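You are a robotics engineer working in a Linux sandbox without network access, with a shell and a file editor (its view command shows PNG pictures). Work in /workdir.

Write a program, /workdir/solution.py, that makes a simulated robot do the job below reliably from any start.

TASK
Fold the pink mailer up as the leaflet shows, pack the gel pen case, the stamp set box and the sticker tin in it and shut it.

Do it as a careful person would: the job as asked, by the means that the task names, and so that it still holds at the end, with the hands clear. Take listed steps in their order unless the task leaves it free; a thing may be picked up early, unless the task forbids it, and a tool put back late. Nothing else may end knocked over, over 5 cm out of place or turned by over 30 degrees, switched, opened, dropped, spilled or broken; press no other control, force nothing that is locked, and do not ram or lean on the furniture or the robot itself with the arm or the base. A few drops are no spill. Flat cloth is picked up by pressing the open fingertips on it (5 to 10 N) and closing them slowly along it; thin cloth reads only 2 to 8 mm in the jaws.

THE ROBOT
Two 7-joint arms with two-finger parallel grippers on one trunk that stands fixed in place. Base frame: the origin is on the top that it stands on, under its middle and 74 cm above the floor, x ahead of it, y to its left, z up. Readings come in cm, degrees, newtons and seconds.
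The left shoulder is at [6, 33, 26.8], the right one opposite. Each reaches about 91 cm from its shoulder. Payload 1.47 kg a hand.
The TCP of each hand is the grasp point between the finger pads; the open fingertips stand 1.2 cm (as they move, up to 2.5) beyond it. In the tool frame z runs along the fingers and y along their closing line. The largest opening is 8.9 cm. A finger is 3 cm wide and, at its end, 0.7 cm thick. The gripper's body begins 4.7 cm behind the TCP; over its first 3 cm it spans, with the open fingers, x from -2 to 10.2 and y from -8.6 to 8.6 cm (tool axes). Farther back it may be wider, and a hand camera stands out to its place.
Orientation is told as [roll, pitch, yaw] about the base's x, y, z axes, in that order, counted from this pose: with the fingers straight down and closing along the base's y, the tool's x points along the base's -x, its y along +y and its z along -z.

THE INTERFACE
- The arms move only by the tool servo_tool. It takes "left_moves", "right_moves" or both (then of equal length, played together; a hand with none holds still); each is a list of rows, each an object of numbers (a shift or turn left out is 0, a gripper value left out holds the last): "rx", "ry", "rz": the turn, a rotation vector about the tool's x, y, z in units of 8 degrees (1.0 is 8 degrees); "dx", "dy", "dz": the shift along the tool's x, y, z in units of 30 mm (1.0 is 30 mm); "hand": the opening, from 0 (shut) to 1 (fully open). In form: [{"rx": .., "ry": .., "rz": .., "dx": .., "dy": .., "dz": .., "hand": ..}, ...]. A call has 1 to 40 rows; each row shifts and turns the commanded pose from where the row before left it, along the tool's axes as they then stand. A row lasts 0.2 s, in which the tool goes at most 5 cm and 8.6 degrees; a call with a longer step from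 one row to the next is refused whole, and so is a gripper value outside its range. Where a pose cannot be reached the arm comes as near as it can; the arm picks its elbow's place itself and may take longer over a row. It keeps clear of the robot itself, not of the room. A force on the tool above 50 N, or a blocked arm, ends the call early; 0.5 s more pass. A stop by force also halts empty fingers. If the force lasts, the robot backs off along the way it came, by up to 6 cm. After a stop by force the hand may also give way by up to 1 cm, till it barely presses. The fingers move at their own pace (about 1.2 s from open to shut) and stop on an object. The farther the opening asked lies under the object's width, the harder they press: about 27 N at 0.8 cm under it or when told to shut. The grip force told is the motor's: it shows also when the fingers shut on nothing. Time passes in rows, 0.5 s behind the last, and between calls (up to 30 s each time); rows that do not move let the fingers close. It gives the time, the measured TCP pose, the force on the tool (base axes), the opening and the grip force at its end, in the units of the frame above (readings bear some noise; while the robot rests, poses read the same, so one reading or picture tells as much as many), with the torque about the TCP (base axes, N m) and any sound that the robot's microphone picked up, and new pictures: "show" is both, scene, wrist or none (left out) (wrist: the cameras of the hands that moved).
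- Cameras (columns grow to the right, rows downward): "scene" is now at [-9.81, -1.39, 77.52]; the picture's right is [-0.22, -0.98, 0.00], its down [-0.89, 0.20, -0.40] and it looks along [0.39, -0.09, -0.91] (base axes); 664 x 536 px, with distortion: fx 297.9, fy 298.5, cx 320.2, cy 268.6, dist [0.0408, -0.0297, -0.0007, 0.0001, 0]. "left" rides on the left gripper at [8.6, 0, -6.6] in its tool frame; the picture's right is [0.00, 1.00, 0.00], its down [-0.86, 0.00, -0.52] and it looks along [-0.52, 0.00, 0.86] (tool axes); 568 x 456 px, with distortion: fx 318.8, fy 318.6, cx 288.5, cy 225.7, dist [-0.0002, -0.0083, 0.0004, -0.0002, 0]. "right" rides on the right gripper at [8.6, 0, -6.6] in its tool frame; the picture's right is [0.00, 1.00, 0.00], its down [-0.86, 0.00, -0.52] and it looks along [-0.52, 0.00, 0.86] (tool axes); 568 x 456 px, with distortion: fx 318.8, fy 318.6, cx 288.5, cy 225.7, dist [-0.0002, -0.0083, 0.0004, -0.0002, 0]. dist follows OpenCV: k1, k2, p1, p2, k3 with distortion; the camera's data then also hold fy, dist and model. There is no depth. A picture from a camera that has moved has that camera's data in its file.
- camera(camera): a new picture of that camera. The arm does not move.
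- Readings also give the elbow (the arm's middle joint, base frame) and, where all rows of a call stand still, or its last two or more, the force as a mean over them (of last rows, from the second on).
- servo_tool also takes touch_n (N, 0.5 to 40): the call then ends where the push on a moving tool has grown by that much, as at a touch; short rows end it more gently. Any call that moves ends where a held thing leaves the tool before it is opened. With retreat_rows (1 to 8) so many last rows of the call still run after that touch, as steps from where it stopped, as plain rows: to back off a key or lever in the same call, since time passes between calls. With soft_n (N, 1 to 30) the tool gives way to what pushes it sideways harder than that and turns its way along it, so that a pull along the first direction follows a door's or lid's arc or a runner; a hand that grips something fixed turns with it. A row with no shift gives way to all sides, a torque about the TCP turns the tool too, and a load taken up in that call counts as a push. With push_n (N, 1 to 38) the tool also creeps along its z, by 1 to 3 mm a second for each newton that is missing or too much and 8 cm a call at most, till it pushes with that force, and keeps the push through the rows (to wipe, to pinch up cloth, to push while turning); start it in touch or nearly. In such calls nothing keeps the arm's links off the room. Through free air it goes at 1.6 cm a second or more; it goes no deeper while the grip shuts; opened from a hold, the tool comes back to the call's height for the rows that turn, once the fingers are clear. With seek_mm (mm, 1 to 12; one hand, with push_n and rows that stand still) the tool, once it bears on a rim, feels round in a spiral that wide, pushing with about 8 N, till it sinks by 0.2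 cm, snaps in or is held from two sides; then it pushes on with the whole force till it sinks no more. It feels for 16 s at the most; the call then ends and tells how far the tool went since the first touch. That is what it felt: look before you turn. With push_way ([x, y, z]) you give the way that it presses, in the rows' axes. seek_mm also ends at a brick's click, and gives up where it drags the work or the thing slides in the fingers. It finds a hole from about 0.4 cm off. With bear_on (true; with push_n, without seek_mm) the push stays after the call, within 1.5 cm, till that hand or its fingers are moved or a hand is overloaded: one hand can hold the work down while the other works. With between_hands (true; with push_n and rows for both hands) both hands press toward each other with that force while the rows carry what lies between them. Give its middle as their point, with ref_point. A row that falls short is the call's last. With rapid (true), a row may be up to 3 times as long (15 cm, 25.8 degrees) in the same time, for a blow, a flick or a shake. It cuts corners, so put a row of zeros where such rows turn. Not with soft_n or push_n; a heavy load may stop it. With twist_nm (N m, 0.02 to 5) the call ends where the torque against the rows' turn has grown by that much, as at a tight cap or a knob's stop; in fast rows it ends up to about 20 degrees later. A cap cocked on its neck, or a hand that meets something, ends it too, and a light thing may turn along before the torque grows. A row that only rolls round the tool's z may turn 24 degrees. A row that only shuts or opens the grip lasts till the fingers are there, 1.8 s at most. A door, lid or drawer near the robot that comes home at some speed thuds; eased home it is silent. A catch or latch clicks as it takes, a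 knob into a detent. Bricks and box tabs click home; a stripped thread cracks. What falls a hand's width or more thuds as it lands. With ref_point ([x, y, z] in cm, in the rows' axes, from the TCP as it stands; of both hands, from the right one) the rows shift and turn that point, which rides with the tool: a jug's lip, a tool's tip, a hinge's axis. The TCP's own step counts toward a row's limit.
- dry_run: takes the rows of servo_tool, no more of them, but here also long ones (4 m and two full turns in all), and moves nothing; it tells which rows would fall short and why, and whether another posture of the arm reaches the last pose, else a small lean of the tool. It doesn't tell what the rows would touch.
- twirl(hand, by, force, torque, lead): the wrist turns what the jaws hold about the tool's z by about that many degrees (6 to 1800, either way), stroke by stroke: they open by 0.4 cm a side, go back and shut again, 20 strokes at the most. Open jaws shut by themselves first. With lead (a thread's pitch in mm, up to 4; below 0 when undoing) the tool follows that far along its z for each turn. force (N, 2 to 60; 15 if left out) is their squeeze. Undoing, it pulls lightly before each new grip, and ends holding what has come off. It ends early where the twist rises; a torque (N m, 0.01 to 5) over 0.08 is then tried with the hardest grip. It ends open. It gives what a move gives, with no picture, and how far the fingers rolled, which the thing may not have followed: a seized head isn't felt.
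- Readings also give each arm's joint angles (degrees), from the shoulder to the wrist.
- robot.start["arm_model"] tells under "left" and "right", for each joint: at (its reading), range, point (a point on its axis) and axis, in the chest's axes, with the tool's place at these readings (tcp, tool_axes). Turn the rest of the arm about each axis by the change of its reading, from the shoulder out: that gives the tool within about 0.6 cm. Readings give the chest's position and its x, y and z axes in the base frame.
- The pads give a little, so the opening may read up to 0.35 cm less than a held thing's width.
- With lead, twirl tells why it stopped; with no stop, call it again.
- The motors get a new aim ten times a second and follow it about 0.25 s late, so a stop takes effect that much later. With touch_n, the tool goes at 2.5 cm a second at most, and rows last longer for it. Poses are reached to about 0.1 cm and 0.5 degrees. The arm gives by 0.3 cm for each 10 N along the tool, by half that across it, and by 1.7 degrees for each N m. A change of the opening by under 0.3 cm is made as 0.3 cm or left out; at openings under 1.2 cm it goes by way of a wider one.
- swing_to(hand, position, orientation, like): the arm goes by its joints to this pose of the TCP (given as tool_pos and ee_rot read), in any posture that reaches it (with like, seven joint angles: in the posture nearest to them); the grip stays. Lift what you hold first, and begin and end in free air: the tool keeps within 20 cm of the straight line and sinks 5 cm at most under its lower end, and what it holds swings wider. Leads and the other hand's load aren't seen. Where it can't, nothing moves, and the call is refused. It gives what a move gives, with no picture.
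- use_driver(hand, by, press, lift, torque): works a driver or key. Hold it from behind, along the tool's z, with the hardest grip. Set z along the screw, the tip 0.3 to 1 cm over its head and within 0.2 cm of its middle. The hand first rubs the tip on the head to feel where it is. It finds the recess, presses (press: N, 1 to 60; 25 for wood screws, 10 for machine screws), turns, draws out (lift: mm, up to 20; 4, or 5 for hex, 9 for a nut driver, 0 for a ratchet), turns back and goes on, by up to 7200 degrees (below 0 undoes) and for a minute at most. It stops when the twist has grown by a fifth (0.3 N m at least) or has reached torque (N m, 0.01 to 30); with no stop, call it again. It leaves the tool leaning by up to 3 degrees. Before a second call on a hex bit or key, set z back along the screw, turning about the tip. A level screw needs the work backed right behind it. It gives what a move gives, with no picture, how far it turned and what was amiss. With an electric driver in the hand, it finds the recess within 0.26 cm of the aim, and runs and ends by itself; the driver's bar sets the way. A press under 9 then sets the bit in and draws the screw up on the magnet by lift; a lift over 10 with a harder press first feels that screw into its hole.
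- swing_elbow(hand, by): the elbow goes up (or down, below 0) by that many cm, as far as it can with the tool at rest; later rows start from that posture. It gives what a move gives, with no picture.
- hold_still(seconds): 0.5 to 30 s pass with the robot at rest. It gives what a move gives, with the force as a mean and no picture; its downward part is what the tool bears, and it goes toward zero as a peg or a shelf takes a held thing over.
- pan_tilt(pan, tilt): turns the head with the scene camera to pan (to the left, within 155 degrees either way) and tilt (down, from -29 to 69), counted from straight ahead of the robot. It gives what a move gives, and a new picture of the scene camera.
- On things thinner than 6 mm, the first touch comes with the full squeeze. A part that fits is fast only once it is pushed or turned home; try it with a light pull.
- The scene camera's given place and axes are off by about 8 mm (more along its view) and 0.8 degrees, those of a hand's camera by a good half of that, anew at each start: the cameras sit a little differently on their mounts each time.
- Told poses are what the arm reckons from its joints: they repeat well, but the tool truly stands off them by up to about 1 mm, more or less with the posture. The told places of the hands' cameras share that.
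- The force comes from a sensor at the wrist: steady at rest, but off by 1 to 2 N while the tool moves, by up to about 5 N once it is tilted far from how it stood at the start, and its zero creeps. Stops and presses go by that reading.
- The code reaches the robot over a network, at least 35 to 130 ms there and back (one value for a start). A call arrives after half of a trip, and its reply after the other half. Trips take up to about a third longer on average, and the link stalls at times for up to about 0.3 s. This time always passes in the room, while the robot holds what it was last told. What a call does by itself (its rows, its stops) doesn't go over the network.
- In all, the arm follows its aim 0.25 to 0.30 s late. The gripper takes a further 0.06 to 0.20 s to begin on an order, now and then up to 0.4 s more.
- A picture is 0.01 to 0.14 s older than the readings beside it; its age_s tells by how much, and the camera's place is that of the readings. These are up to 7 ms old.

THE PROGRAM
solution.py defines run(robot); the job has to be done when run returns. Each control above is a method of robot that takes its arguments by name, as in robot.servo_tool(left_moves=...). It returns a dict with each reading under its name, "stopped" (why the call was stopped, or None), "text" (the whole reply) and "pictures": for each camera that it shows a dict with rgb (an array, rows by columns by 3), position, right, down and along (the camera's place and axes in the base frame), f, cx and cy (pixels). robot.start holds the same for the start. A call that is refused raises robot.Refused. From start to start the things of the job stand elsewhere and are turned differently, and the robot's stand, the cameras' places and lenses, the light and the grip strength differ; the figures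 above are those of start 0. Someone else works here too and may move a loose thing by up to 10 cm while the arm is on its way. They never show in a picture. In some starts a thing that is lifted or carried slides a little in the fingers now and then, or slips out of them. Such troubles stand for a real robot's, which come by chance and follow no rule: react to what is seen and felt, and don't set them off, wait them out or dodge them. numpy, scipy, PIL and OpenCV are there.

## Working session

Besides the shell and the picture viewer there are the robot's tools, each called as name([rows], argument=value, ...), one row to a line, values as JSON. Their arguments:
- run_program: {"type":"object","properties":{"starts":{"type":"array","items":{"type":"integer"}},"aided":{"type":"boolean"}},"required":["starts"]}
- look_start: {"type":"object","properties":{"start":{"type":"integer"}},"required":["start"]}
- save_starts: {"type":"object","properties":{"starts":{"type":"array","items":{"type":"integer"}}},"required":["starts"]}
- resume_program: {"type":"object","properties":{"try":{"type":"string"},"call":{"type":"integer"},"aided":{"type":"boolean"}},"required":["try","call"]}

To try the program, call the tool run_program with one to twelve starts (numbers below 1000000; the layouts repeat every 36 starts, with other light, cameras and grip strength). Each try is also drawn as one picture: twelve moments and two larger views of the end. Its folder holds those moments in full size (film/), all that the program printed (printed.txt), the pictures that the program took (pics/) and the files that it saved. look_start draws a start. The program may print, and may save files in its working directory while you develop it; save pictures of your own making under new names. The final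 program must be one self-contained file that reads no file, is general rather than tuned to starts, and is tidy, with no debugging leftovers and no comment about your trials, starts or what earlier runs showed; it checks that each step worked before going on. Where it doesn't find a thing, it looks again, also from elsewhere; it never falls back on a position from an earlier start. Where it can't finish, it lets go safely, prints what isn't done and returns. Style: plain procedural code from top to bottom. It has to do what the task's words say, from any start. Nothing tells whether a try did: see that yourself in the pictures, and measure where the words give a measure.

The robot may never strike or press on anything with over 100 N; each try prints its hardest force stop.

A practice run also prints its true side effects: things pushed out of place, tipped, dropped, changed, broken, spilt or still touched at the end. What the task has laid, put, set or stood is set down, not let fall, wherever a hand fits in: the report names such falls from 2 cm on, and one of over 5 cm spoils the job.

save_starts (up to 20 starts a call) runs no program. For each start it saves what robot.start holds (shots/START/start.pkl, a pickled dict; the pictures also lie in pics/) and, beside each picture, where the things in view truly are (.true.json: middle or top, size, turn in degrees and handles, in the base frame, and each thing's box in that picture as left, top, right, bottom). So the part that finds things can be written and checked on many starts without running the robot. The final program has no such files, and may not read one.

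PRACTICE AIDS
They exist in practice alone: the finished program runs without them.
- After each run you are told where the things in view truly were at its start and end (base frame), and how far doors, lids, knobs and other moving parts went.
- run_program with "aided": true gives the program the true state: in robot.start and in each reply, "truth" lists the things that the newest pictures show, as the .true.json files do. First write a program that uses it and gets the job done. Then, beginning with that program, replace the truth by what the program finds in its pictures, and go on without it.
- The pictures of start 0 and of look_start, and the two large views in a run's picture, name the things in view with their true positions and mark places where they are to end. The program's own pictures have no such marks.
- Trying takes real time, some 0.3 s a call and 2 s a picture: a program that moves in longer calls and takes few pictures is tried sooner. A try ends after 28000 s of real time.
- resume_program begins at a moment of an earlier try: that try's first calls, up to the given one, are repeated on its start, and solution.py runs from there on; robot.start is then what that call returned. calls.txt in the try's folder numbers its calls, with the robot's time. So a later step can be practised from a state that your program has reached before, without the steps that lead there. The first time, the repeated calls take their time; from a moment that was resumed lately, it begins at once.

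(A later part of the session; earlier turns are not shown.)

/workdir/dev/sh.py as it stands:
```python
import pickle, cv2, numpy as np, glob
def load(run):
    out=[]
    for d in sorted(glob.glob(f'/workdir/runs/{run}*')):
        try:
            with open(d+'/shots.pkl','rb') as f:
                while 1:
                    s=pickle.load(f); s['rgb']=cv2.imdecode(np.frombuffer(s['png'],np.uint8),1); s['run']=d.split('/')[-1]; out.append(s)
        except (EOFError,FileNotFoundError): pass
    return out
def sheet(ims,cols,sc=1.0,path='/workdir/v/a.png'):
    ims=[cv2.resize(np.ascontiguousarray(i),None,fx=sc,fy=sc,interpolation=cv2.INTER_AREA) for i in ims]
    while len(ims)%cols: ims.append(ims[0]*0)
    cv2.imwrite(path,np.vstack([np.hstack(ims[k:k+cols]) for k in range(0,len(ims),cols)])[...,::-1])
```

```bash
cd /workdir/src; sed -n 1,430p g_steps.py
```

```text
# ---------------------------------------------------------------- finding things

def in_place(hand, way):
    return placed(STATE['box'], sided(hand, way))


def follow(hand, way, step=3.0, swivel=8.0):
    way = in_place(hand, way)
    if not move(hand, way, step, swivel) and pose_gap(measured(hand), way[-1][0]) > 1.5:
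        raise Trouble(f'the {hand} hand could not go its way')


def lay_down(hand, G):
    """Lowers the mailer onto the table, which it meets early if it has slid in the fingers."""
    move(hand, in_place(hand, [(G, 0.0)]), 0.5, 3.0, touch_n=14)


def go_to(hand, way, height=0.0):
    """Brings a hand through free air to a waypoint by the mailer."""
    if not travel(hand, eased(hand, in_place(hand, way)[0]), height):
        raise Trouble(f'the {hand} hand could not get to its place')


def raised(waypoint, height):
    return shift(z=height) @ waypoint[0], waypoint[1]


def survey():
    """Looks over the table from above until the blank and the things to pack are found."""
    move_hands({hand: [(aim(hand)[0], 0.0)] for hand in HANDS})
    pictures, fits = [], {name: (0.0, None) for name in ITEMS}
    for x, y, z, lean, enough in ((38, 36, 45, 15, 2.0), (46, 36, 45, 38, 0.42), (36, 20, 32, 15, 0.42), (30, 58, 45, 15, 0.38), (52, 20, 45, 30, 0.3)):
        for hand in HANDS:
            waypoint = sided(hand, [fingers_at([x, y, z], tool_axes(Z * cos(lean) - X * sin(lean), X))])[0]
            if len(pictures) < 2 and swing(hand, waypoint) or travel(hand, waypoint):
                pictures.append(take_picture(hand))
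                for name in ITEMS:
                    fits[name] = max(fits[name], find_item(pictures[-1], name, MAP_CORNER, MAP_SIZE, 0.4), key=lambda fit: fit[0])
        note('survey', [round(float(fit), 2) for fit, _ in fits.values()])
        B = find_blank(pictures) if all(fit > enough for fit, _ in fits.values()) else None
        if B is not None:
            STATE['items'] = {name: I for name, (_, I) in fits.items()}
            STATE['box'] = fit_mailer(pictures, B, {})[0]
            map_room(pictures[:4], STATE['box'])
            return
    raise Trouble('the blank or one of the things to pack is not to be seen')


def look(hand, loose=(), picture=None):
    """Updates the mailer's pose and its loose creases from a hand's camera. Tells whether it was seen well."""
    picture = picture or take_picture(hand)
    B, folds, rough = STATE['box'], STATE['folds'], not STATE['mount'][hand].any()
    fits = [fit_mailer([picture], B, folds, loose, rough)]
    if fits[0][3] < 0.75:
        guesses = [(B, dict(folds, **{name: folds.get(name, 0) + change})) for name in loose[:1] for change in (-45, -30, -15, 15, 30)]
        fits += [fit_mailer([picture], *guess, loose, rough) for guess in guesses + [(search_mailer(picture, B, folds), folds)]]
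    B, folds, _, share = max(fits, key=lambda fit: fit[3] + 0.1 * (fit is fits[0]))
    STATE['share'] = share  # dev
    seen = share > (0.5 if pose_gap(B, STATE['box']) < 3 else 0.6)
    if seen:
        STATE['box'], STATE['folds'] = B, folds
    return seen


def look_flat(hand, picture=None):
    """Looks at the blank, whose front wall may have kept a bend."""
    return look(hand, tuple(STATE['folds']), picture)


def sticks_out(picture, angles):
    """Whether a picture shows pink where the mailer would reach with some creases at these angles, but should not.
    Parts of the picture with other things behind them do not count."""
    wanted, other = (silhouette(picture, STATE['box'], dict(STATE['folds'], **changes)) for changes in ({}, angles))
    for z in (0, 2, 4):
        for pixel in project(picture, plane(MAP_CORNER, MAP_SIZE, 1.0, z)[STATE['room']['tall'] < 1]):
            cv2.circle(wanted, tuple(int(c) for c in pixel), 5, 1, -1)
    region = (other > 0) & (cv2.dilate(wanted, np.ones((11, 11))) == 0) & (picture['free'] > 0)
    note('  sticks out', region.sum(), np.sum(picture['pink'][region] > 0.2))
    return np.sum(picture['pink'][region] > 0.2) > 0.35 * max(region.sum(), 200)


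def within_reach(hand, views):
    """Those views of the mailer that an arm can reach, in the base frame."""
    views = [eased(hand, view) for view in in_place(hand, views)]
    return [view for view in views if leeway(hand, np.eye(4)[None], [view])[0] > -1]


def check(hand, loose=()):
    """Looks at the mailer from the side, and from above if that shows too little."""
    for view in within_reach(hand, LOOKOUTS):
        if travel(hand, view):
            untwist(hand)
            if look(hand, loose):
                return
    raise Trouble('the mailer is not to be seen as it should be')


def calibrate(lead):
    """Views the flat blank from two sides with each camera, to learn where it lies and how the cameras sit."""
    for _ in range(3):
        pictures, poses = [], []
        for hand in (lead, OTHER[lead]):
            for view in within_reach(hand, LOOKOUTS)[:1]:
                travel(hand, view)
        for hand in (lead, OTHER[lead]):
            for view in within_reach(hand, OVERLOOKS)[:1] + within_reach(hand, LOOKOUTS)[:1]:
                if travel(hand, view):
                    untwist(hand)
                    picture = take_picture(hand)
                    if look_flat(hand, picture):
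                        pictures.append(picture)
                        poses.append(STATE['box'])
        if len(poses) > 1 and max(pose_gap(B, poses[-1]) for B in poses) < 2.5:
            B, _, mounts, share = fit_mailer(pictures, STATE['box'], STATE['folds'], calibrate=True)
            note('calibrated', len(pictures), round(share, 2), {h: m.round(1) for h, m in mounts.items()})
            if share > 0.7:
                STATE['box'], STATE['mount'] = B, mounts
                return
    raise Trouble('the blank is not to be seen well enough')


# ---------------------------------------------------------------- folding the tray

def set_folds(**angles):
    STATE['folds'].update({name.replace('_', ' '): angle for name, angle in angles.items()})


def feel_down(hand, push, depth, step):
    """Lowers a hand step by step, by a depth at most, until it bears on something with this force."""
    zero = force(hand)[2]
    for _ in range(int(depth / step)):
        nudge(hand, -step * Z)
        if force(hand)[2] - zero > push:
            return


def drag(limit):
    """Where the flat blank lies so near or so far that the arms' unease is over a limit, drags it by its floor for as long
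    as that helps. Gives the hand that is to lead."""
    last = np.inf
    for _ in range(6):
        before = STATE['box']
        cost, lead = min((starting_unease(hand, before[None])[0], hand) for hand in HANDS)
        hand, spot = max(((hand, spot) for hand in HANDS for spot in ON_FLOOR), key=lambda choice: dragging_leeway(*choice))
        path = plan_drag(hand, spot)[:7] if limit < cost < last else []
        note('lead', lead, round(cost), [np.round([*B[:2, 3], yaw_of(B)]) for B in [STATE['box']] + path[-1:]], STATE.get('planned'))
        if len(path) < 2:
            break
        park(OTHER[hand])
        go_to(hand, [raised(spot, 20)])
        if look_flat(hand) and pose_gap(before, STATE['box']) < 3:
            follow(hand, [raised(spot, 0.6)])
            press_down(hand, 11)
            G = inverse(before) @ aim(hand)[0]
            move(hand, [(B @ G, spot[1]) for B in path], 1.5)
            nudge(hand, 20 * Z)
            STATE['box'], limit, last = path[len(path) * 2 // 3], 3, cost
        if not look_flat(hand):
            check(hand, tuple(STATE['folds']))
    return lead


def lift_front(hand, y):
    """Raises the front wall by friction on its edge, gets a finger under it and pinches it. Tells whether it is held."""
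    follow(hand, [pad(13.0, y, 1.0, 3), pad(12.9, y, 0.25, 3)])
    zero = torque(hand)
    feel_down(hand, 2.5, 0.5, 0.12)
    # Where the front finger has come down beyond the table's edge, the rear one touches first.
    on_table = (torque(hand) - zero) @ STATE['box'][:3, 1] < 0.04
    note('  on table', on_table)
    if not on_table:
        nudge(hand, (lag(hand) + 0.2) * Z)
    for inward, down in ((1.0, 0.25), (0.35, 0.1)):
        nudge(hand, STATE['box'][:3, :3] @ [-inward, 0, -down * on_table], 0.2)
    arc = [pad(HALF_DEPTH + WALL * cos(a) - 0.9, y, (WALL - 0.5) * sin(a) - 0.25, 3) for a in (4, 10, 20, 30, 42)]
    for way, step in ((arc, 0.5), ([pad(13.5, y, 4, 3)] + lifting_way(y)[:-2], 3.0), (lifting_way(y)[-2:], 0.5)):
        if not move(hand, in_place(hand, way), step):
            return False
    return 0.15 < grip(hand, 0) < 0.6


def raise_front(lead, attempt):
    """One hand pins the floor while the other raises the front wall. Later attempts pin it in other ways."""
    helper, before = OTHER[lead], STATE['box']
    costs = lifting_unease(lead, before[None])[:, 0]
    good = [k for k in np.argsort(costs) if costs[k] < costs.min() + 10]
    spot, y = lifting_choices()[good[attempt // 2 % len(good)]]
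    note('  pin', good[attempt // 2 % len(good)], len(good), costs.min().round(), y)
    go_to(lead, [pad(13.4, y + 4, 13, 3)])
    untwist(lead)
    go_to(helper, [raised(spot, 8)])
    if look_flat(lead) and pose_gap(before, STATE['box']) < 2:
        pinned = move(helper, in_place(helper, [raised(spot, 0.4)]), 2.0) and press_down(helper, 33, 0.035)
        held = pinned and look_flat(lead) and lift_front(lead, y)
        nudge(helper, 11 * Z)
        if held:
            set_folds(front=LIFTED)
            STATE['pinch'] = min(y + 5, 4)
            return True
        grip(lead, FULL)
        nudge(lead, 9 * Z)
        set_folds(front=15)
    go_to(helper, LOOKOUT)
    check(lead, tuple(STATE['folds']))
    return False


def holding(hand, least=0.15):
    if opening(hand) < least:
        raise Trouble(f'the mailer has slipped from the {hand} hand')


def slide(lead, lying):
    """Slides the mailer by its front wall to a good place for the next stage; the other hand goes along above it.
    A side wall that is to pass over the items' board is tilted up meanwhile."""
    helper = OTHER[lead]
    path = plan_slide(lead, lying)
    note('plan', lying[-1], len(path), [np.round([*B[:2, 3], yaw_of(B)]) for B in path[-1:]], STATE['planned'])
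    if path:
        go_to(helper, LOOKOUT)
        G, points = inverse(STATE['box']) @ aim(lead)[0], lying_points(lying)
        over = points[room('low', carried(np.array(path), points)).min(0) < 0.5]
        side = np.sign(over[:, 1].sum()) * (lying == WALLED)
        tilt = shift(z=0.4 * abs(side)) @ about([0, -side * HALF_WIDTH, 0], X, 3.5 * side)
        note('  tilt', side)
        poses = [B @ tilt for B in [STATE['box']] + path] + path[-1:] if side else path
        move_hands({lead: [(B @ G, 0.0) for B in poses], helper: [eased(helper, placed(B, sided(helper, LOOKOUT))[0]) for B in poses]}, 2.2, 6.0)
        STATE['box'] = measured(lead) @ inverse(G)
        STATE['box'] = flat_pose(*STATE['box'][:2, 3], yaw_of(STATE['box']))
        holding(lead)
    return bool(path)


def own_grip(hand):
    """The pose that a hand holds in the mailer's frame, as the left hand's."""
    return sided(hand, [(inverse(STATE['box']) @ aim(hand)[0], 0.0)])[0][0]


def pin_back(hand):
    """Pins the back wall in the first way that the arm can reach. Gives that waypoint."""
    for k in np.argsort(tipping_unease(OTHER[hand], STATE['box'][None])[:, 0]):
        spot = tipping_choices()[k]
        way = in_place(hand, [raised(spot, height) for height in (12, 3, 0.4)])
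        note('  pin back', k)
        if travel(hand, eased(hand, way[0])) and move(hand, way[1:]) and press_down(hand, 15):
            return spot
        nudge(hand, max(14 - measured(hand)[2, 3], 0) * Z)
        go_to(hand, LOOKOUT)
    raise Trouble('the back wall could not be pinned')


def tip_floor(lead):
    """Tips the floor over the pinned back wall, so far that the crease keeps most of a right angle, and lays it down again."""
    helper, G, zero = OTHER[lead], own_grip(lead), force(lead)[2]
    spot = pin_back(helper)
    follow(lead, [(tipped(a) @ G, 0.0) for a in np.linspace(0, 105, 12)[1:]])
    # Once the helper has gone, only the pressure on the floor keeps the back wall from sliding.
    sunk = 0.0
    while sunk < 0.7 and force(lead)[2] - zero < 11:
        sunk += 0.12
        nudge(lead, -0.12 * Z)
    follow(helper, [(shift(-0.5, 0.5, 1.7) @ spot[0], 0.0), (shift(-4, 15, 20) @ spot[0], 0.0)])
    go_to(helper, pokes([(4, 21, 24)], 25))
    for angles in ((110, 115), (120, 125), (130, 134, 138)):
        note('  tip', angles[0], round(sunk, 2), force(lead).round())
        if not move(lead, in_place(lead, [(shift(z=-sunk * (138 - a) / 33) @ tipped(a) @ G, 0.0) for a in angles])) or force(lead)[2] - zero > 30:
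            break
    else:
        wait(10)
    follow(lead, [(tipped(a) @ G, 0.0) for a in np.linspace(angles[0], 8, 13)[1:]])
    lay_down(lead, G)


def raise_back(lead):
    helper = OTHER[lead]
    follow(lead, [(about([HALF_DEPTH, 0, CARD / 2], Y, STATE['folds']['front'] - 90) @ own_grip(lead), 0.0)], 1.0, 4.0)
    set_folds(front=90)
    check(helper)
    for _ in range(3):
        tip_floor(lead)
        set_folds(back=66)
        holding(lead)
        check(helper, ('back',))
        if STATE['folds']['back'] > 57:
            return
    raise Trouble('the back wall does not stay up')


def fold_ears(hand):
    """Folds the two ears on one side in, far enough to spring back to a right angle."""
    if hand + ' back ear' in STATE['folds']:
        return
    back = STATE['folds']['back']
    for way in (TO_FRONT_EAR + ear_way(1, 90, 3), TO_BACK_EAR + ear_way(-1, min(back + 3, 90), np.interp(back, [68, 86], [1.5, 1.8]))):
        follow(hand, way)
        holding(OTHER[hand])
        wait(3)
    follow(hand, FROM_BACK_EAR)
    set_folds(**{hand + ' front ear': 92, hand + ' back ear': 92})


def check_back(hand):
    check(hand, ('back', 'lid') if 'lid' in STATE['folds'] else ('back',))


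def right_walls(hand, angle):
    """Presses two pinched ears down, so that their walls come up by an angle."""
    nudge(hand, lag(hand) * Z)
    zero = force(hand)[2]
    feel_down(hand, 4, 1.6, 0.2)
    goal = measured(hand)[2, 3] - 0.085 * angle
    for _ in range(24):
        over, push = measured(hand)[2, 3] - goal, force(hand)[2] - zero
        if over < 0.1 or push > 26:
            break
        # The ears slide at about 11 N but stick at first; what the arm has given beyond that comes as a jump.
        nudge(hand, -np.clip(over - 0.15 - max(push - 11, 0) / 14, 0.04, 0.3) * Z)
    note('  pressed', round(angle), round(force(hand)[2] - zero), round(measured(hand)[2, 3] - goal, 2), round(measured(hand)[2, 3] - 2.4, 2))
    nudge(hand, (lag(hand) - 0.05) * Z, 0.3)
    set_folds(back=88, front=88)


def take_ears(hand):
    """Pinches the two folded ears and takes the mailer over from the other hand. The front wall is first made to lean
    like the back wall; pressing the ears down then rights both."""
    other, angle = OTHER[hand], np.clip(STATE['folds']['back'], 77.5, 79.5)
    hinge = STATE['box'] @ about([HALF_DEPTH, 0, CARD / 2], Y, 90 - angle) @ inverse(STATE['box'])
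    move(other, placed(hinge, [aim(other)]), 1.0, 4.0)
    # On their way the fingertips lay the floor flat, should it have tilted in the other hand.
    follow(hand, [straddle(0, 9, z, 4.0) for z in (10, 1.6, 0.45, 0.45, 2.1)])
    follow(hand, [straddle(0, 9.1, 2.1, 1.0)], 0.5)
    grip(hand, 0)
    holding(hand)
    grip(other, 3)
    nudge(other, 8 * Z)
    right_walls(hand, 89 - angle)


def keep_upright(hand):
    """Rights the walls, which have given way a little, by the ears that this hand holds."""
    for _ in range(3):
        right_walls(hand, 4)
        check_back(OTHER[hand])
        if STATE['folds']['back'] > 85.5:
            return
    raise Trouble('the walls do not come upright')


def roll_side(hand):
    """Raises a side wall, rolls it over the ears and presses its tabs into the floor, while the other hand holds the far side."""
    other = OTHER[hand]
    G = own_grip(other)
    follow(hand, UNDER_SIDE[:1])
    follow(other, [(shift(z=1.5) @ about([0, HALF_WIDTH, 0], -X, 8) @ G, 0.0)], 1.0, 3.0)
    follow(hand, UNDER_SIDE[1:], 2.0)
    lay_down(other, G)
    follow(hand, SIDE_UP[:1], 2.0)
    set_folds(**{hand + ' outer': 25})
    picture = take_picture(hand)
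    share = fit_mailer([picture], STATE['box'], STATE['folds'], (hand + ' outer',))[3]
    note('  side share', round(share, 2))
    if share < 0.4 or any([sticks_out(picture, angles) for angles in ({hand + ' outer': 0}, {'front': 52})]) or opening(other) < 0.15:
        follow(hand, UNDER_SIDE[::-1], 2.0)
        set_folds(**{hand + ' outer': 0})
        raise Trouble(f'the mailer has slipped from the {other} hand')
    follow(hand, SIDE_UP[1:], 2.0)
    clicks = STATE['clicks']
    for push, way in ((24, SIDE_OVER), (36, SIDE_AGAIN), (36, SIDE_AGAIN)):
        follow(hand, way, 1.0)
        jammed = grip(hand, 0) > 1.3
        note('side', hand, 'width', opening(hand), 'clicks', STATE['clicks'] - clicks)
        nudge(hand, -0.3 * Z)
        grip(hand, 3)
        follow(hand, [straddle(0.5, 9.25, 9, 3)])
        if jammed:
            continue
        follow(hand, [straddle(0.5, 9.2, 8.7, 0)])
        grip(hand, 0)
        follow(hand, [straddle(0.5, 9.2, 7.6, 0)])
        press_down(hand, push)
        nudge(hand, (lag(hand) + 2) * Z)
        note('  clicks', STATE['clicks'] - clicks)
        if STATE['clicks'] >= clicks + 2:
            break
        # Ears that ride high keep the wall's top from closing; the other hand presses its side down too.
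        feel_down(other, 6, 0.6, 0.2)
    if STATE['clicks'] == clicks:
        raise Trouble(f'the tabs of the {hand} side have not clicked home')
    set_folds(**{f'{hand} {name}': 90 for name in ('outer', 'top', 'inner', 'front ear', 'back ear')})


def pinch_side(hand):
    """Pinches a finished side wall."""
    follow(hand, [straddle(0.5, 9.25, 9.5, 3.5)])
    grip(hand, 3.5)
    follow(hand, [straddle(0.5, 9.25, 2.3, 3.5)])
    follow(hand, [straddle(0.5, 9.25, 2.3, 1.3)], 0.5)
    grip(hand, 0)
    holding(hand, 0.6)


def bend_lid_back(hand):
    """Leaves the lid leaning back, to make room for a hand in the tray."""
    check_back(hand)
    follow(hand, bending_way())
    wait(3)
    follow(hand, bending_way()[3:4] + pokes([(0, 5, 14.5), (2, 16, 15)]))
    set_folds(lid=-20)


def take_front(hand, y, angle=90):
    """Pinches the front wall, which stands at an angle, and brings it upright."""
    go_to(hand, [front_pinch(y, 10.5, 2.4, angle)])
    grip(hand, 2.4)
    follow(hand, [front_pinch(y, 3, 2.4, angle)])
    follow(hand, [front_pinch(y, angle=angle)])
    grip(hand, 0)
    holding(hand)
    follow(hand, [front_pinch(y, angle=a) for a in (*np.arange(angle, 90, 8), 90)], 1.0, 4.0)
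    STATE['pinch'] = y
    set_folds(front=90)


def let_go(hand):
    grip(hand, 2.4)
    nudge(hand, 8 * Z)


def take_anew(lead):
    """Lets go of the mailer, looks how it lies and takes it by a finished side, or else by its front wall."""
```

```bash
cd /workdir/src; sed -n 430,835p g_steps.py
```

```text
    """Lets go of the mailer, looks how it lies and takes it by a finished side, or else by its front wall."""
    helper = OTHER[lead]
    for hand in HANDS:
        if 0.15 < opening(hand) or measured(hand)[2, 3] < RIM:
            let_go(hand)
        go_to(hand, LOOKOUT)
    if locked(helper):
        check(helper, ('lid',))
        pinch_side(helper)
    else:
        set_folds(front=52, back=min(STATE['folds'].get('back', 0), 72))
        check(lead, ('back', 'front'))
        take_front(lead, 4, STATE['folds']['front'])


def locked(hand):
    return STATE['folds'].get(hand + ' inner') == 90


def fold_walls(lead):
    """Does what is still to be done to the walls. The hands take turns: one holds the mailer while the other works on its side."""
    helper = OTHER[lead]
    if not locked(helper):
        if STATE['folds'].get('back', 0) < 57:
            slide(lead, FLAT)
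            raise_back(lead)
        if slide(lead, WALLED):
            check_back(helper)
        fold_ears(helper)
        check_back(helper)
        take_front(helper, max(4, 6.5 - STATE['pinch']))
        let_go(lead)
        check_back(lead)
        fold_ears(lead)
        follow(lead, RIGHTING_BACK)
        set_folds(back=79)
        check_back(lead)
        take_ears(lead)
        bend_lid_back(helper)
        keep_upright(lead)
        roll_side(helper)
        pinch_side(helper)
        grip(lead, 3)
        follow(lead, [straddle(0, 9.25, 10, 3)])
    check(lead, ('lid',))
    roll_side(lead)


def fold_tray():
    """Folds the blank into an open tray. Gives the hand that has led."""
    for attempt in range(6):
        lead = drag(3 if attempt else 12)
        calibrate(lead)
        if raise_front(lead, attempt):
            break
    else:
        raise Trouble('the front wall could not be raised')
    for attempt in range(5):
        try:
            if attempt:
                take_anew(lead)
            fold_walls(lead)
            break
        except Trouble as why:
            note('TROUBLE anew', why)
            if attempt == 4:
                raise
    set_folds(front=89, back=89)
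    check(lead, ('lid',))
    let_go(OTHER[lead])
    STATE['pinch'] = 4.0
    if plan_slide(lead, FORMED):
        take_front(lead, 4)
        slide(lead, FORMED)
        let_go(lead)
        check(OTHER[lead], ('lid',))
    return lead


# ---------------------------------------------------------------- packing

OVER_RIM, OVER_LID = 10.0, 29.0


def lid_gap(way, load):
    """How far a hand keeps from the lid on a way, with a load of this length in its fingers."""
    points = rim_points(STATE['box'], STATE['folds'])[:, 0]
    points = points[points[:, 2] > RIM + 1]
    gaps = []
    for T, width in way:
        balls = np.vstack([hand_balls(width), [(x * max(load / 2 - 1.5, 0), 0, 1.5, 2.8 * bool(load)) for x in (-1, 0, 1)]])
        gaps.append(np.min(np.linalg.norm(apply(T, balls[:, :3])[:, None] - points, axis=-1) - balls[:, 3:]))
    return min(gaps)


def cross(hand, waypoint, load=0.0):
    """Takes a hand to a waypoint, by the side of the mailer or else over its lid."""
    here, B = aim(hand), STATE['box']
    ends = apply(inverse(B), [here[0][:3, 3], waypoint[0][:3, 3]])
    inner = np.argmin(np.linalg.norm(ends[:, :2], axis=1))
    T, width = (here, waypoint)[inner]
    asides = [[eased(hand, (B @ shift(x, y * np.sign(ends[1 - inner, 1])) @ inverse(B) @ T, width))] for x, y in ((1, 20), (3, 27))]
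    for stops in [[]] + asides:
        way = sum((round_shoulder(hand, a, b) for a, b in zip([here] + stops, stops + [waypoint])), [])
        rows = split_into_rows({hand: way}, 2.0, 10.0)[hand]
        clear = lid_gap(rows, load) > min(3.0, lid_gap([here, waypoint], load) - 0.5)
        if clear and stretch(hand, np.array([T for T, _ in rows])).min() > UPRIGHT_SHORTEST:
            note('  cross low', len(stops), round(lid_gap(rows, load), 1))
            if move(hand, way, 3.5, 8.4, carrying=bool(load)) or STATE['reply']['stopped']:
                return not STATE['reply']['stopped']
            break
    note('  cross high')
    return travel(hand, waypoint, OVER_LID, 3.5, bool(load))


def park(hand):
    """Puts a hand out to its side, where it leaves the table to the other one."""
    waypoint = sided(hand, [fingers_at([38, 66, 32], tool_axes(Z, X))])[0]
    if pose_gap(aim(hand)[0], waypoint[0]) > 1 and not travel(hand, waypoint, OVER_LID):
        raise Trouble(f'the {hand} hand could not get out of the way')


def spot_item(picture, name, reach=14.0):
    """Updates an item's pose from a picture, if it shows near its last place. Gives how far off it was, or None."""
    last = STATE['items'][name]
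    margin, base = reach + 9, last[2, 3]
    fit, I = find_item(picture, name, last[:2, 3] - margin, (2 * margin,) * 2, 0.3, base)
    if fit > 0.3:
        fit, I = find_item(picture, name, I[:2, 3] - 10, (20, 20), 0.1, base, yaw_of(I) + np.arange(-6, 7))
    STATE['fit'] = fit  # dev
    if fit < 0.45:
        note('  item not seen', round(fit, 2))
        return None
    STATE['items'][name] = I = I @ flat_pose(0, 0, 180 * (last[:3, 0] @ I[:3, 0] < 0))
    check_item(name, I, pose_gap(last, I))  # dev
    return pose_gap(last, I)


def rate_grasps(I, target):
    """For each hand and each grasp on an item, the room that the arm has, there and at the target."""
    rooms = {}
    for hand in HANDS:
        taking = grasp_leeway(hand, I[None])[:, 0]
        putting = grasp_leeway(hand, np.array([target, target @ flat_pose(0, 0, 180)])).max(1)
        rooms.update({(hand, k): min(a, b) + 0.01 * (a + b) - 0.6 * (k // 2) for k, (a, b) in enumerate(zip(taking, putting))})
    return rooms


def free_spot(name, wide, wanted):
    """How far along an item from the wanted place the open fingers miss the other items; and the side away from those."""
    length, width, _ = ITEMS[name][0]
    spots = np.array(sorted(np.linspace(-1, 1, 121) * (length / 2 + 0.7), key=lambda spot: abs(spot - wanted)))
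    fingers = [(x, s * y, 0) for x in np.linspace(-1.5, 1.5, 7) for y in (width / 2, wide / 2 + 0.7) for s in (1, -1)]
    gaps, away = np.full(len(spots), 0.35), 0.0
    for other, I in STATE['items'].items():
        if other != name and not inside(other):
            T = inverse(I) @ STATE['items'][name]
            gap = (np.abs(apply(T, spots[:, None, None] * X + fingers)[..., :2]) - np.array(ITEMS[other][0][:2]) / 2).max(2).min(1)
            away = -np.sign(inverse(T)[1, 3]) if gap[0] < gaps[0] else away
            gaps = np.minimum(gaps, gap)
    return spots[np.argmax(gaps)] - wanted, away


def spot_items(hand, name):
    """Updates the poses of an item and of those that lie near it. Gives how far off its own was, or None."""
    picture = take_picture(hand)
    for other, I in list(STATE['items'].items()):
        if other != name and not inside(other) and np.linalg.norm((I - STATE['items'][name])[:2, 3]) < 20:
            spot_item(picture, other)
    return spot_item(picture, name)


def pick(hand, name, G):
    """Looks at an item on the way down to it, grips it and lifts it. Gives the hand's pose in its frame, or None.
    An item that lies against another is only drawn aside by its end."""
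    width = ITEMS[name][0][1]
    wide, along = width + (1.0 if inside(name) else 2.2), 0.0

    def over(height, gap=wide):
        T = STATE['items'][name] @ shift(along) @ G
        return eased(hand, fingers_at(T[:3, 3] + height * Z, T[:3, :3], gap))

    if not cross(hand, over(13)):
        return None
    off = spot_items(hand, name)
    if off is None:
        seek_item(hand, name)
    if off is None or off > 4 or not move(hand, [over(4)]):
        return None
    off = spot_items(hand, name)
    along, away = free_spot(name, wide, G[0, 3])
    note('  free spot', round(along, 1), away)
    if off is not None and off < 3 and move(hand, [over(3), over(2)]):
        # In the tray, the hand gets all the way down past the walls only as it closes.
        if move(hand, [over(0.6 * inside(name))], 1.0) and lag(hand) < 0.5:
            move(hand, [over(lag(hand) + 0.1 if lag(hand) > 0.1 else 0.1 * inside(name), width)], 0.5)
            if abs(grip(hand, 0) - width) < 0.45:
                held = inverse(STATE['items'][name]) @ aim(hand)[0]
                if abs(along) > 1.5:
                    nudge(hand, 2.2 * away * STATE['items'][name][:3, 1] + 0.1 * Z, 0.6)
                    STATE['items'][name] = STATE['items'][name] @ shift(y=2.2 * away)
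                elif nudge(hand, (OVER_RIM - STATE['items'][name][2, 3]) * Z, 2.0, carrying=True):
                    return held
    note('  pick failed', force(hand).round())
    grip(hand, wide)
    nudge(hand, 10 * Z)
    return None


def seek_item(hand, name):
    """Looks for an item from higher up, round its last place and then over the whole table."""
    last = STATE['items'][name]
    for x, y in (last[:2, 3], (34, 25 * SIDE[hand]), (40, 0), (25, 55 * SIDE[hand])):
        if travel(hand, eased(hand, fingers_at([x + 5, y, 36], tool_axes(Z, X))), OVER_LID):
            fit, I = find_item(take_picture(hand), name, MAP_CORNER, MAP_SIZE, 0.4, 0.0)
            if fit > 0.36:
                STATE['items'][name] = I
                return
    raise Trouble(f'the {name} is not to be seen')


def inside(name):
    x, y, _ = apply(inverse(STATE['box']), STATE['items'][name][:3, 3])
    return abs(x) < HALF_DEPTH - 1.5 and abs(y) < HALF_WIDTH - 3


def packed(name):
    """Whether an item lies in the tray, clear of where the lid's wings and its tuck flap will go."""
    x, y, _ = np.abs(apply(inverse(STATE['box']) @ STATE['items'][name], [(*p, 0) for p in oblong(*ITEMS[name][0][:2])])).T
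    return x.max() < 4.4 and y.max() < 7.2


def put(hand, name, held, level):
    """Carries an item to the tray, sets it down and looks at the two. The deeper the hand goes, the farther it keeps from the lid."""
    length, width, _ = ITEMS[name][0]

    def over(height, aside=0.0):
        return eased(hand, (shift(z=height) @ there @ held @ shift(aside), aim(hand)[1]))

    for _ in range(3):
        places = [STATE['box'] @ flat_pose(1.2 - 0.3 * level, 0, yaw, level) for yaw in (90, -90)]
        there = max(places, key=lambda F: leeway(hand, F[None], [(held, 0)])[0])
        down = cross(hand, over(OVER_RIM - level), length + 2 * abs(held[0, 3])) and move(hand, [over(2.5)], 2.0, carrying=True, touch_n=12)
        down = down and move(hand, [over(0.25)], 1.0, carrying=True)
        note('  put', down, opening(hand), force(hand).round())
        if down or opening(hand) < width - 0.6 or 'left the tool' in (STATE['reply']['stopped'] or ''):
            break
        nudge(hand, (OVER_LID - measured(hand)[2, 3]) * Z, carrying=True)
        look(hand, ('lid',))
    else:
        raise Trouble(f'the {name} does not go into the tray')
    STATE['items'][name] = flat_pose(*(measured(hand) @ inverse(held))[:2, 3], yaw_of(there), level * down)
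    grip(hand, width + 0.8)
    nudge(hand, max(12 - measured(hand)[2, 3], 3) * Z)
    cross(hand, over(19, 3))
    picture = take_picture(hand)
    if not look(hand, (), picture):
        check(hand, ('lid',))
    if spot_item(picture, name) is None:
        seek_item(hand, name)
    note('  in box', np.round([*(inverse(STATE['box']) @ STATE['items'][name])[:2, 3], yaw_of(inverse(STATE['box']) @ STATE['items'][name]) % 180], 1))


def pack_item(name, level):
    """Picks an item and puts it into the tray until it lies there well. A grasp that fails loses favour."""
    failed = []
    for _ in range(8):
        before = STATE['items'][name]
        rooms = rate_grasps(before, STATE['box'] @ flat_pose(0, 0, 90, level))
        hand, k = max(rooms, key=lambda choice: rooms[choice] - 1.5 * failed.count(choice))
        note('  with', hand, k, round(rooms[hand, k], 1))
        park(OTHER[hand])
        untwist(hand)
        held = pick(hand, name, GRASPS[k])
        if held is not None:
            put(hand, name, held, level)
        elif pose_gap(before, STATE['items'][name]) < 2:
            failed.append((hand, k))
            park(hand)
        if packed(name):
            return
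    raise Trouble(f'the {name} could not be packed')


def pack():
    level = CARD
    for name in ITEMS:
        pack_item(name, level)
        level += ITEMS[name][0][2]


# ---------------------------------------------------------------- shutting

def fold_wing(hand):
    for _ in range(3):
        check(hand, ('lid',))
        sweep, out = wing_way(STATE['folds']['lid'])
        follow(hand, sweep)
        wait(4)
        follow(hand, out + pokes([(0, 21, 17)], 42) + WING_VIEW)
        set_folds(**{hand + ' wing': 97})
        if not sticks_out(take_picture(hand), {hand + ' wing': 25}):
            return
    raise Trouble(f'the {hand} wing of the lid does not stay folded')


def hold_by_rim(hand, push):
    go_to(hand, [on_rim(13, 12)])
    grip(hand, FULL)
    follow(hand, [on_rim(9.1, 9), on_rim(9.1, 7.7)])
    if not press_down(hand, push):
        raise Trouble('the tray could not be held down')


def pressing(hand):
    return force(hand)[2] > 9


def tuck_flap(hand):
    """Pushes the lid down, bends its flap and leads that behind the front wall. Tells whether the tray has stayed in place."""
    start = STATE['folds']['lid']
    follow(hand, behind_lid(start))
    follow(hand, edges([lid_spot(a, 9.5) for a in (*np.arange(start, 80, 15), 80, 89)], 6, 1, 0), 2.0)
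    wait(6)
    follow(hand, edges([lid_spot(84, 9.5)], 6, 1, 0) + edges([(8.9, 8.0)]) + TUCK_BEND[:-2], 1.0)
    if pressing(OTHER[hand]):
        follow(hand, TUCK_BEND[-2:], 1.0)
        wait(2)
    follow(hand, TUCK_ROUND, 2.0)
    if pressing(OTHER[hand]):
        follow(hand, TUCK_IN, 1.0)
        follow(hand, edges([(7, 8), (7, 14)]))
    return pressing(OTHER[hand])


def press_lid(hand):
    """Presses the lid home and tells whether it stays there."""
    follow(hand, edges([(4, 15)], 2, 1, 0))
    follow(hand, LID_HOME, 1.0)
    wait(6)
    nudge(hand, 8 * Z)
    set_folds(lid=90, tuck=90)
    follow(hand, LID_VIEW)
    picture = take_picture(hand)
    return look(hand, (), picture) and not any(sticks_out(picture, angles) for angles in ({'lid': 55, 'tuck': 50}, {'lid': 74}))


def shut(lead):
    helper = OTHER[lead]
    for hand in HANDS:
        go_to(hand, LOOKOUT, 24)
    check(lead, ('lid',))
    take_front(lead, 2)
    fold_wing(helper)
    hold_by_rim(helper, 26)
    let_go(lead)
    fold_wing(lead)
    loose = ('lid',)
    for _ in range(4):
        follow(helper, [on_rim(9.6, 9), on_rim(13, 12)])
        check(lead, loose)
        hold_by_rim(helper, 33)
        try:
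            if (STATE['folds'].get('tuck', 0) > 80 or tuck_flap(lead)) and press_lid(lead):
                return
        except Trouble:
            note('TROUBLE caught')
            nudge(lead, 8 * Z)
        set_folds(lid=55, tuck=40)
        loose = ('tuck', 'lid')
    raise Trouble('the lid does not stay shut')


def stand_clear():
    """Sets down what a hand still carries, lets go and raises both hands."""
    for hand in HANDS:
        take_measured_aim(hand)
        if aim(hand)[1] == 0 and opening(hand) > 3:
            nudge(hand, -measured(hand)[2, 3] * Z, 1.0, touch_n=6)
        if aim(hand)[1] == 0 and opening(hand) > 0.15:
            grip(hand, min(opening(hand) + 2.5, FULL))
    for hand in HANDS:
        nudge(hand, max(24 - measured(hand)[2, 3], 0) * Z)


def begin(robot):
    STATE.update(robot=robot, reply=robot.start, clicks=0, folds={}, items={}, pinch=4.0, mount={hand: np.zeros(6) for hand in HANDS})
    STATE['aim'] = {hand: (measured(hand), opening(hand)) for hand in HANDS}
    load_arms(robot.start)


def run(robot):
    begin(robot)
    to_do = ['folding the mailer', 'packing it', 'shutting it']
    try:
        survey()
        lead = fold_tray()
        to_do.pop(0)
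        pack()
        to_do.pop(0)
        shut(lead)
        print('Done: the mailer is folded, packed and shut.')
    except (Trouble, robot.Refused) as why:
        note('TROUBLE', why)
        print(f'Not done: {", ".join(to_do)}; {why}.')
    stand_clear()
```

```bash
cd /workdir/src; cat c_blank.py e_ways.py
```

```text
# ---------------------------------------------------------------- the mailer
# Its frame lies on the table under the middle of its floor: x to the front wall, y to the left.

CARD = 0.3
HALF_DEPTH, HALF_WIDTH, WALL = 5.75, 9.58, 6.65
EAR_HINGE, WING_HINGE, LID_HINGE, TUCK_HINGE = 9.25, 8.42, -12.49, -23.65


def both_halves(half):
    return half + [(x, -y) for x, y in half[::-1]]


def list_panels():
    """Per panel, as the blank lies flat: its parent, a point of its crease, the way it extends and its outline."""
    panels = {
        'floor': (None, None, None, both_halves([(5.75, 9.58), (-5.75, 9.58)])),
        'front': ('floor', (5.75, 0), (1, 0), both_halves([(12.4, 9.25), (5.75, 9.25)])),
        'back': ('floor', (-5.75, 0), (-1, 0), both_halves([(-5.75, 9.25), (LID_HINGE, 9.25)])),
        'lid': ('back', (LID_HINGE, 0), (-1, 0), both_halves([(LID_HINGE, 8.42), (TUCK_HINGE, 8.42)])),
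        'tuck': ('lid', (TUCK_HINGE, 0), (-1, 0), both_halves([(TUCK_HINGE, 8.0), (-27.7, 8.0), (-29.15, 7.4), (-29.78, 6.0)]))}
    ear = [(6.03, 9.25), (12.2, 9.25), (12.2, 11.7), (10.7, 14.55), (6.03, 14.55)]
    for hand, s in SIDE.items():
        for name, parent, crease, outline in (
                ('front ear', 'front', EAR_HINGE, ear),
                ('back ear', 'back', EAR_HINGE, [(-x, y) for x, y in ear]),
                ('outer', 'floor', 9.58, [(5.9, 9.58), (5.9, 16.28), (-5.9, 16.28), (-5.9, 9.58)]),
                ('top', hand + ' outer', 16.28, [(5.45, 16.28), (5.45, 16.97), (-5.45, 16.97), (-5.45, 16.28)]),
                ('inner', hand + ' top', 16.97, [(5.45, 16.97), (5.2, 23.45), (-5.2, 23.45), (-5.45, 16.97)]),
                ('wing', 'lid', WING_HINGE, [(-12.7, 8.42), (-13.35, 10.3), (-15.0, 12.5), (-17.6, 14.22), (-20.95, 14.22), (-23.0, 8.42)])):
            panels[hand + ' ' + name] = parent, (0, s * crease), (0, s), [(x, s * y) for x, y in outline]
    return panels


PANELS = list_panels()


def panel_poses(folds):
    """Where each panel has gone from the flat blank, given the creases' angles."""
    poses = {}
    for name, (parent, crease, way, _) in PANELS.items():
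        if parent is None:
            poses[name] = np.eye(4)
        elif folds.get(name):
            poses[name] = poses[parent] @ about([*crease, CARD / 2], np.cross([*way, 0], Z), folds[name])
        else:
            poses[name] = poses[parent]
    return poses


# ---------------------------------------------------------------- the hands' ways round the mailer
# A way is a list of waypoints in the mailer's frame, for the left hand. The right hand takes its mirror image.

MIRROR = np.diag([1.0, -1.0, 1.0, 1.0])
RIM, LIFTED = 7.0, 75
HINGE = np.array([-HALF_DEPTH, 0, 6.89])


def sided(hand, way):
    return way if hand == 'left' else [(MIRROR @ T @ MIRROR, width) for T, width in way]


def leaning(lean, camera=X, ahead=0.0):
    """Tool axes with the wrist leaning out to the side, and perhaps a little to the front."""
    return turn(Y, ahead) @ tool_axes(Z * cos(lean) + Y * sin(lean), camera)


def pokes(points, lean=52, ahead=0.0):
    """Shut fingers that come in from the side."""
    return [fingers_at(point, leaning(lean, X, ahead)) for point in points]


def prop(point, axes):
    """Shut fingers with their lowest corner on a point."""
    return fingers_at(point, axes, 0.0, -np.sign(np.round(axes[2, :2], 3)) * [1.4, 0.6])


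def pad(x, y, z, tilt, width=FULL, lean=0.0):
    """The front finger's tip on a point, the hand closing across the front wall."""
    axes = leaning(lean, Y, tilt)
    return fingers_at([x, y, z], axes, width, (0, width / 2 * np.sign(axes[0, 1])))


def front_pinch(y=4.0, z=3.0, width=0.0, angle=90):
    """Fingers on either side of the front wall, which stands at an angle."""
    T, _ = fingers_at([HALF_DEPTH, y, z], leaning(15, Y), max(width, CARD))
    return about([HALF_DEPTH, 0, CARD / 2], Y, 90 - angle) @ T, width


def straddle(x, y, z, width):
    """Fingers on either side of a side wall."""
    return fingers_at([x, y, z], leaning(0, X, 4), width)


def roller(y, z, lean, width):
    """The inner finger's tip on a point, the hand closing across a side wall."""
    axes = leaning(lean, X, 4)
    return fingers_at([0.5, y, z], axes, width, (0, -np.sign(axes[1, 1]) * width / 2))


def on_rim(y, z):
    return fingers_at([0, y, z], leaning(20, Y), FULL, (-1.5, 0))


def edges(points, y=2.0, edge=-1, ahead=6):
    """The rear (-1) or front (1) lower corner of shut fingers on points (x, z)."""
    axes = leaning(50, X, ahead)
    return [fingers_at([x, y, z], axes, 0.0, (1.5 * edge, -0.65 * np.sign(axes[2, 1]))) for x, z in points]


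LOOKOUT = pokes([(6, 17, 22)], 25)
WING_VIEW, LID_VIEW = pokes([(-6, 21, 19)], 42), pokes([(0, 22, 15)], 50)
LOOKOUTS = LOOKOUT + pokes([(12, 18, 28)], 15) + pokes([(8, 6, 36)], 0)
OVERLOOKS = [fingers_at(point, leaning(15, -Y)) for point in ([-4, 11, 24], [16, 8, 20])]
ON_FLOOR = [fingers_at([0, 0, CARD], leaning(0), 7.0), fingers_at([0, 6, CARD], leaning(20, Y), 7.0, (1.5, 0))]


def lifting_way(y):
    """The front finger goes under the half raised front wall, carries its edge up and ends astride the wall."""
    y = min(y + 5, 4)
    way = [pad(13.5, y, 2, 15), pad(13, y, 0.25, 15)]
    for angle in (8, 16, 24, 32, 42, 52, 62, 73):
        x, z = HALF_DEPTH + 0.15 * sin(angle) + WALL * cos(angle), 0.15 - 0.15 * cos(angle) + WALL * sin(angle)
        bite, lag = np.interp(angle, [32, 50], [0.5, 0.1]), np.interp(angle, [8, 42, 73], [0.7, 0.9, 3.4])
        way.append(pad(x - bite - lag * sin(15) / cos(15), y, max(0.25, z - lag), 15, lean=np.interp(angle, [42, 73], [0, 15])))
    return way + [pad(6.75, y, 2.85, 15, 1.5, 15), front_pinch(y, angle=LIFTED)]


def tipped(angle):
    """How the front wall moves when the floor is tipped over the back crease and the wall is kept nearly upright."""
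    return (shift(z=-np.interp(angle, [60, 90], [0, 0.15])) @ about([-HALF_DEPTH, 0, CARD / 2], -Y, angle)
            @ about([HALF_DEPTH, 0, CARD / 2], -Y, min(5, angle / 9) - angle))


def ear_way(end, wall, up):
    """Round an ear of the front (1) or back (-1) wall, which stands at an angle, folding it in."""
    sweep = [(-2.6 if end > 0 else -3.3, 13.3), (1.0, 13.1), (3.5, 11.6), (5.2, 9.6), (5.0, 7.5), (4.0, 5.9), (2.9, 5.2)]
    return pokes([(end * (HALF_DEPTH + up * cos(wall) - inside * sin(wall)), y,
                   CARD / 2 + up * sin(wall) + max(0, inside - 1.5) * cos(wall)) for inside, y in sweep])


TO_FRONT_EAR = pokes([(8.4, 16, 11)])
TO_BACK_EAR = pokes([(1, 6, 3), (0, 9, 3.5), (0, 12, 5), (-1, 17.5, 4), (-9.5, 17.5, 3)])
FROM_BACK_EAR = pokes([(-2, 5.4, 3), (-1.2, 5.4, 9), (0, 17.5, 11)])
RIGHTING_BACK = pokes([(-15, 17.5, 12), (-15, 12.8, 12), (-6, 12.8, 13.5), (-11, 12.8, 13.5), (-11, 17.5, 13.5), (0, 17.5, 13)])
UNDER_SIDE = [roller(26, 11, 42, 0), roller(25, 2.8, 42, 0), roller(21.6, 2.8, 42, 0)]
SIDE_UP = [roller(9.7 + 12.3 * cos(a), 12.3 * sin(a), 43, np.interp(a, [10, 85], [0, 5.0])) for a in (25, 40, 55, 70, 85)]
SIDE_OVER = [roller(*row) for row in (
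    (9.0, 11.0, 40, 5.0), (7.4, 10.0, 30, 4.8), (6.6, 8.8, 20, 4.6), (6.5, 7.0, 10, 4.5), (6.5, 5.8, 0, 4.4), (6.5, 4.2, 0, 3.9),
    (6.5, 2.3, 0, 3.5), (6.8, 1.9, 0, 3.1), *[(9.8 - width, 0.95, 0, width) for width in np.arange(2.8, 1.2, -0.3)], (8.75, 0.95, 0, 1.0))]
SIDE_AGAIN = [roller(*row) for row in (
    (14, 14, 50, 7.0), (14, 8.6, 50, 7.0), (10, 8.6, 50, 7.0), (7.8, 9.6, 50, 7.0), (6.2, 10, 50, 7.0), (6.6, 8.5, 40, 5.2), (6.5, 7.0, 20, 4.5))] + SIDE_OVER[4:]


def wing_way(lid):
    """Round a wing of the lid, which leans forward by an angle, folding it in; and the way out again.
    The push begins low down and far out, where it bends the wing's crease sooner than the lid's."""
    sweep = [(7, 19, 5.6), (-3.6, 19, 2.7), (-3.6, 12.5, 2.7), (0, 12.5, 2.7), (1.8, 11.7, 2.9), (3.2, 10.5, 3.8), (4.6, 8.6, 5.0),
             (4.8, 6.3, 5.6), (3.6, 4.6, 5.6), (2.0, 3.8, 5.6)]
    out = [(5.7, 4.5, 5.6), (8.2, 7, 5.6), (8.7, 17, 5.6)]
    return [pokes(apply(about(HINGE, Y, lid), HINGE + part)) for part in (sweep, out)]


def bending_way():
    """Against the lid's inside, bending it back."""
    spots = [apply(about(HINGE, Y, angle), HINGE + [1.7, 3.8, 6.5]) for angle in (0, -20, -40, -62)]
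    return pokes([(1, 15, 14), (0, 3.8, 13.4)] + spots, ahead=18)


def lid_spot(lid, along):
    """A point (x, z) on the lid's outside."""
    return apply(about(HINGE, Y, lid), HINGE + [-CARD / 2, 0, along])[::2]


def behind_lid(lid):
    return [edges([lid_spot(lid - 15, 9.5)], y, 1, 0)[0] for y in (19, 6)]


TUCK_BEND = edges([(9.5, 7.3), (9.45, 4.5), (9.35, 1.7), (8.75, 2.6), (7.9, 4.0), (6.9, 5.8), (5.8, 7.4), (4.4, 7.8)])
TUCK_ROUND = edges([(6.5, 7.6), (10, 8), (10.5, 14), (6.3, 14.5)])
TUCK_IN = edges([(6.3, 12), (5.6, 10.9), (4.5, 10.6), (3.1, 10.7), (3.3, 9.6), (3.8, 8.4), (4.3, 7.5)])
LID_HOME = edges([lid_spot(a, 10) for a in (58, 70, 78, 85, 90, 91.5)], 2, 1, 0)


def item_grasp(end, lean, back):
    """Fingers across an item, in the frame under its middle, with the camera over one end and the wrist leaning to the other."""
    axes = tool_axes(Z * cos(lean) - end * X * sin(lean), end * X)
    return pose([-end * back, 0, 0.4 + 1.5 * sin(lean)], axes)


GRASPS = [item_grasp(end, lean, back) for lean, back in ((0, 0.0), (20, 0.0), (20, 2.4)) for end in (1, -1)]
```

```bash
cd /workdir/dev; cat off.py | head -60; cat mk.py; cat ed.py; grep -n "with \|pack_item\|plan \|cross\|stopped\|TROUBLE" ../runs/111_start487/log.txt | head -40
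```

```text
# offline helpers
import sys, glob, time; sys.path.insert(0,'/workdir/dev')
import numpy as np, cv2
def note(*a): print(*a)
for f in sorted(glob.glob('/workdir/src/*.py')): exec(open(f).read())
from sh import load, sheet
STATE.update(clicks=0,folds={},items={},pinch=4.0,mount={h:np.zeros(6) for h in HANDS})
def old(s):
    if 'balls' in s: return prepared(s)
    cam=pose(s['position'],np.column_stack([s['right'],s['down'],s['along']]))
    T,w=s['aim'][s['hand']]; b=hand_balls(w); y=33*SIDE[s['hand']]
    balls=np.vstack([np.c_[apply(T,b[:,:3]),b[:,3]]]+[[[6,q,z,6.5] for z in range(0,30,4)] for q in(33,-33)])
    return prepared(dict(s,balls=balls))
def tr(s,n='pink mailer'):
    return next((t for t in s['truth'] if t['name']==n),None)
def tbox(s):
    m=tr(s); return flat_pose(*m['centre'][:2],m['yaw']%180-90) if m else None
def err(B,T):
    d=inverse(T)@B; return f'({d[0,3]:5.2f} {d[1,3]:5.2f} {yaw_of(d):4.1f})'
def overlay(p,B,folds,reach=0.4):
    im=p['rgb'].copy(); im[p['free']<.5]=im[p['free']<.5]//2+np.uint8([0,0,70])
    for n,T in panel_poses(folds).items():
        cv2.polylines(im,[np.clip(project(p,apply(B@T,[(x,y,.15) for x,y in PANELS[n][3]]))*16,-3e4,3e4).astype(np.int32)],True,(0,255,255),1,cv2.LINE_AA,4)
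    for e in match_edges(p,B,folds,None,reach)[2]: cv2.circle(im,(int(e[0]+.5),int(e[1]+.5)),1,(255,255,0),-1)
    return im
# mk.py [RUN:CALL] [watch=a,b] [old=f,g] [files] : joins src and dev helpers into solution.py
# old=f,g : keep the replayed run's own source, and take only these functions from src
import sys, glob, re
new = ''.join(open(f).read() for f in sorted(glob.glob('../src/*.py')))
src = new + open('dev.py').read()
for a in sys.argv[1:]:
    if a.startswith('watch='): src += f'WATCH = {tuple(a[6:].split(","))!r}\n'
    elif a.startswith('stop='): src += f'STOP = {a[5:]!r}\n'
    elif a.startswith('old='):
        tail = src[src.rindex('REPLAY = ('):]
        src = open(glob.glob(f'../runs/{run}*/solution.py')[0]).read() + tail
        for n in a[4:].split(','):
            r = new[new.index(f'def {n}('):]; src += '\n' + r[:re.search(r'\n\n\n(?=\S)|\n*\Z', r).start()] + f'\nif {n!r} in TRACED: _traced({n!r})\n'
    elif ':' in a: run = a.split(':')[0]; src += f'REPLAY = ({run!r}, {a.split(":")[1]})\n'
    else: src += open(a).read()
open('../solution.py', 'w').write(src); compile(src, 'solution.py', 'exec')
import re, os
os.chdir('/workdir/src')
def sub(f, a, b, n=1):
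    s=open(f).read(); assert s.count(a)>=1, (f,a); assert n!=1 or s.count(a)==1,(f,a,s.count(a)); open(f,'w').write(s.replace(a,b))
def fn(f, name, new):
    s=open(f).read(); i=s.index('def '+name+'('); rest=s[i:]; j=re.search(r'\n\n\n(?=\S)|\n*\Z', rest).start()
    open(f,'w').write(s[:i]+new.strip('\n')+(rest[j:] if new.strip() else rest[j:].lstrip('\n')))
A,B,D,E,F,G='a_core.py','b_arm.py','d_sight.py','e_ways.py','f_plan.py','g_steps.py'
6:[34s c18] stopped: stopped in row 5 (right hand): the held thing left the tool; the commanded pose is now the measured one
7:[36s c20] stopped: stopped in row 3 (right hand): the held thing left the tool; the commanded pose is now the measured one
11:[47s c30] stopped: stopped in row 4 (right hand): the held thing left the tool; the commanded pose is now the measured one
12:[48s c32] stopped: stopped in row 3 (right hand): the held thing left the tool; the commanded pose is now the measured one
25:[112s c68] plan tuck 1 [array([ 47., -52.,  -6.])] (np.float64(0.1), np.float64(9.5))
34:[164s c96] plan inner 16 [array([ 51., -28.,   6.])] (np.float64(1.8), np.float64(14.4))
66:[367s c214] plan floor 11 [array([ 50., -12.,  22.])] (np.float64(1.3), np.float64(11.7))
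69:[378s c220] == pack_item gel pen case
70:[378s c220]   with right 0 3.4
71:[384s c221]   cross low 1 -1.7
75:[403s c231] TROUBLE the gel pen case is not to be seen
```

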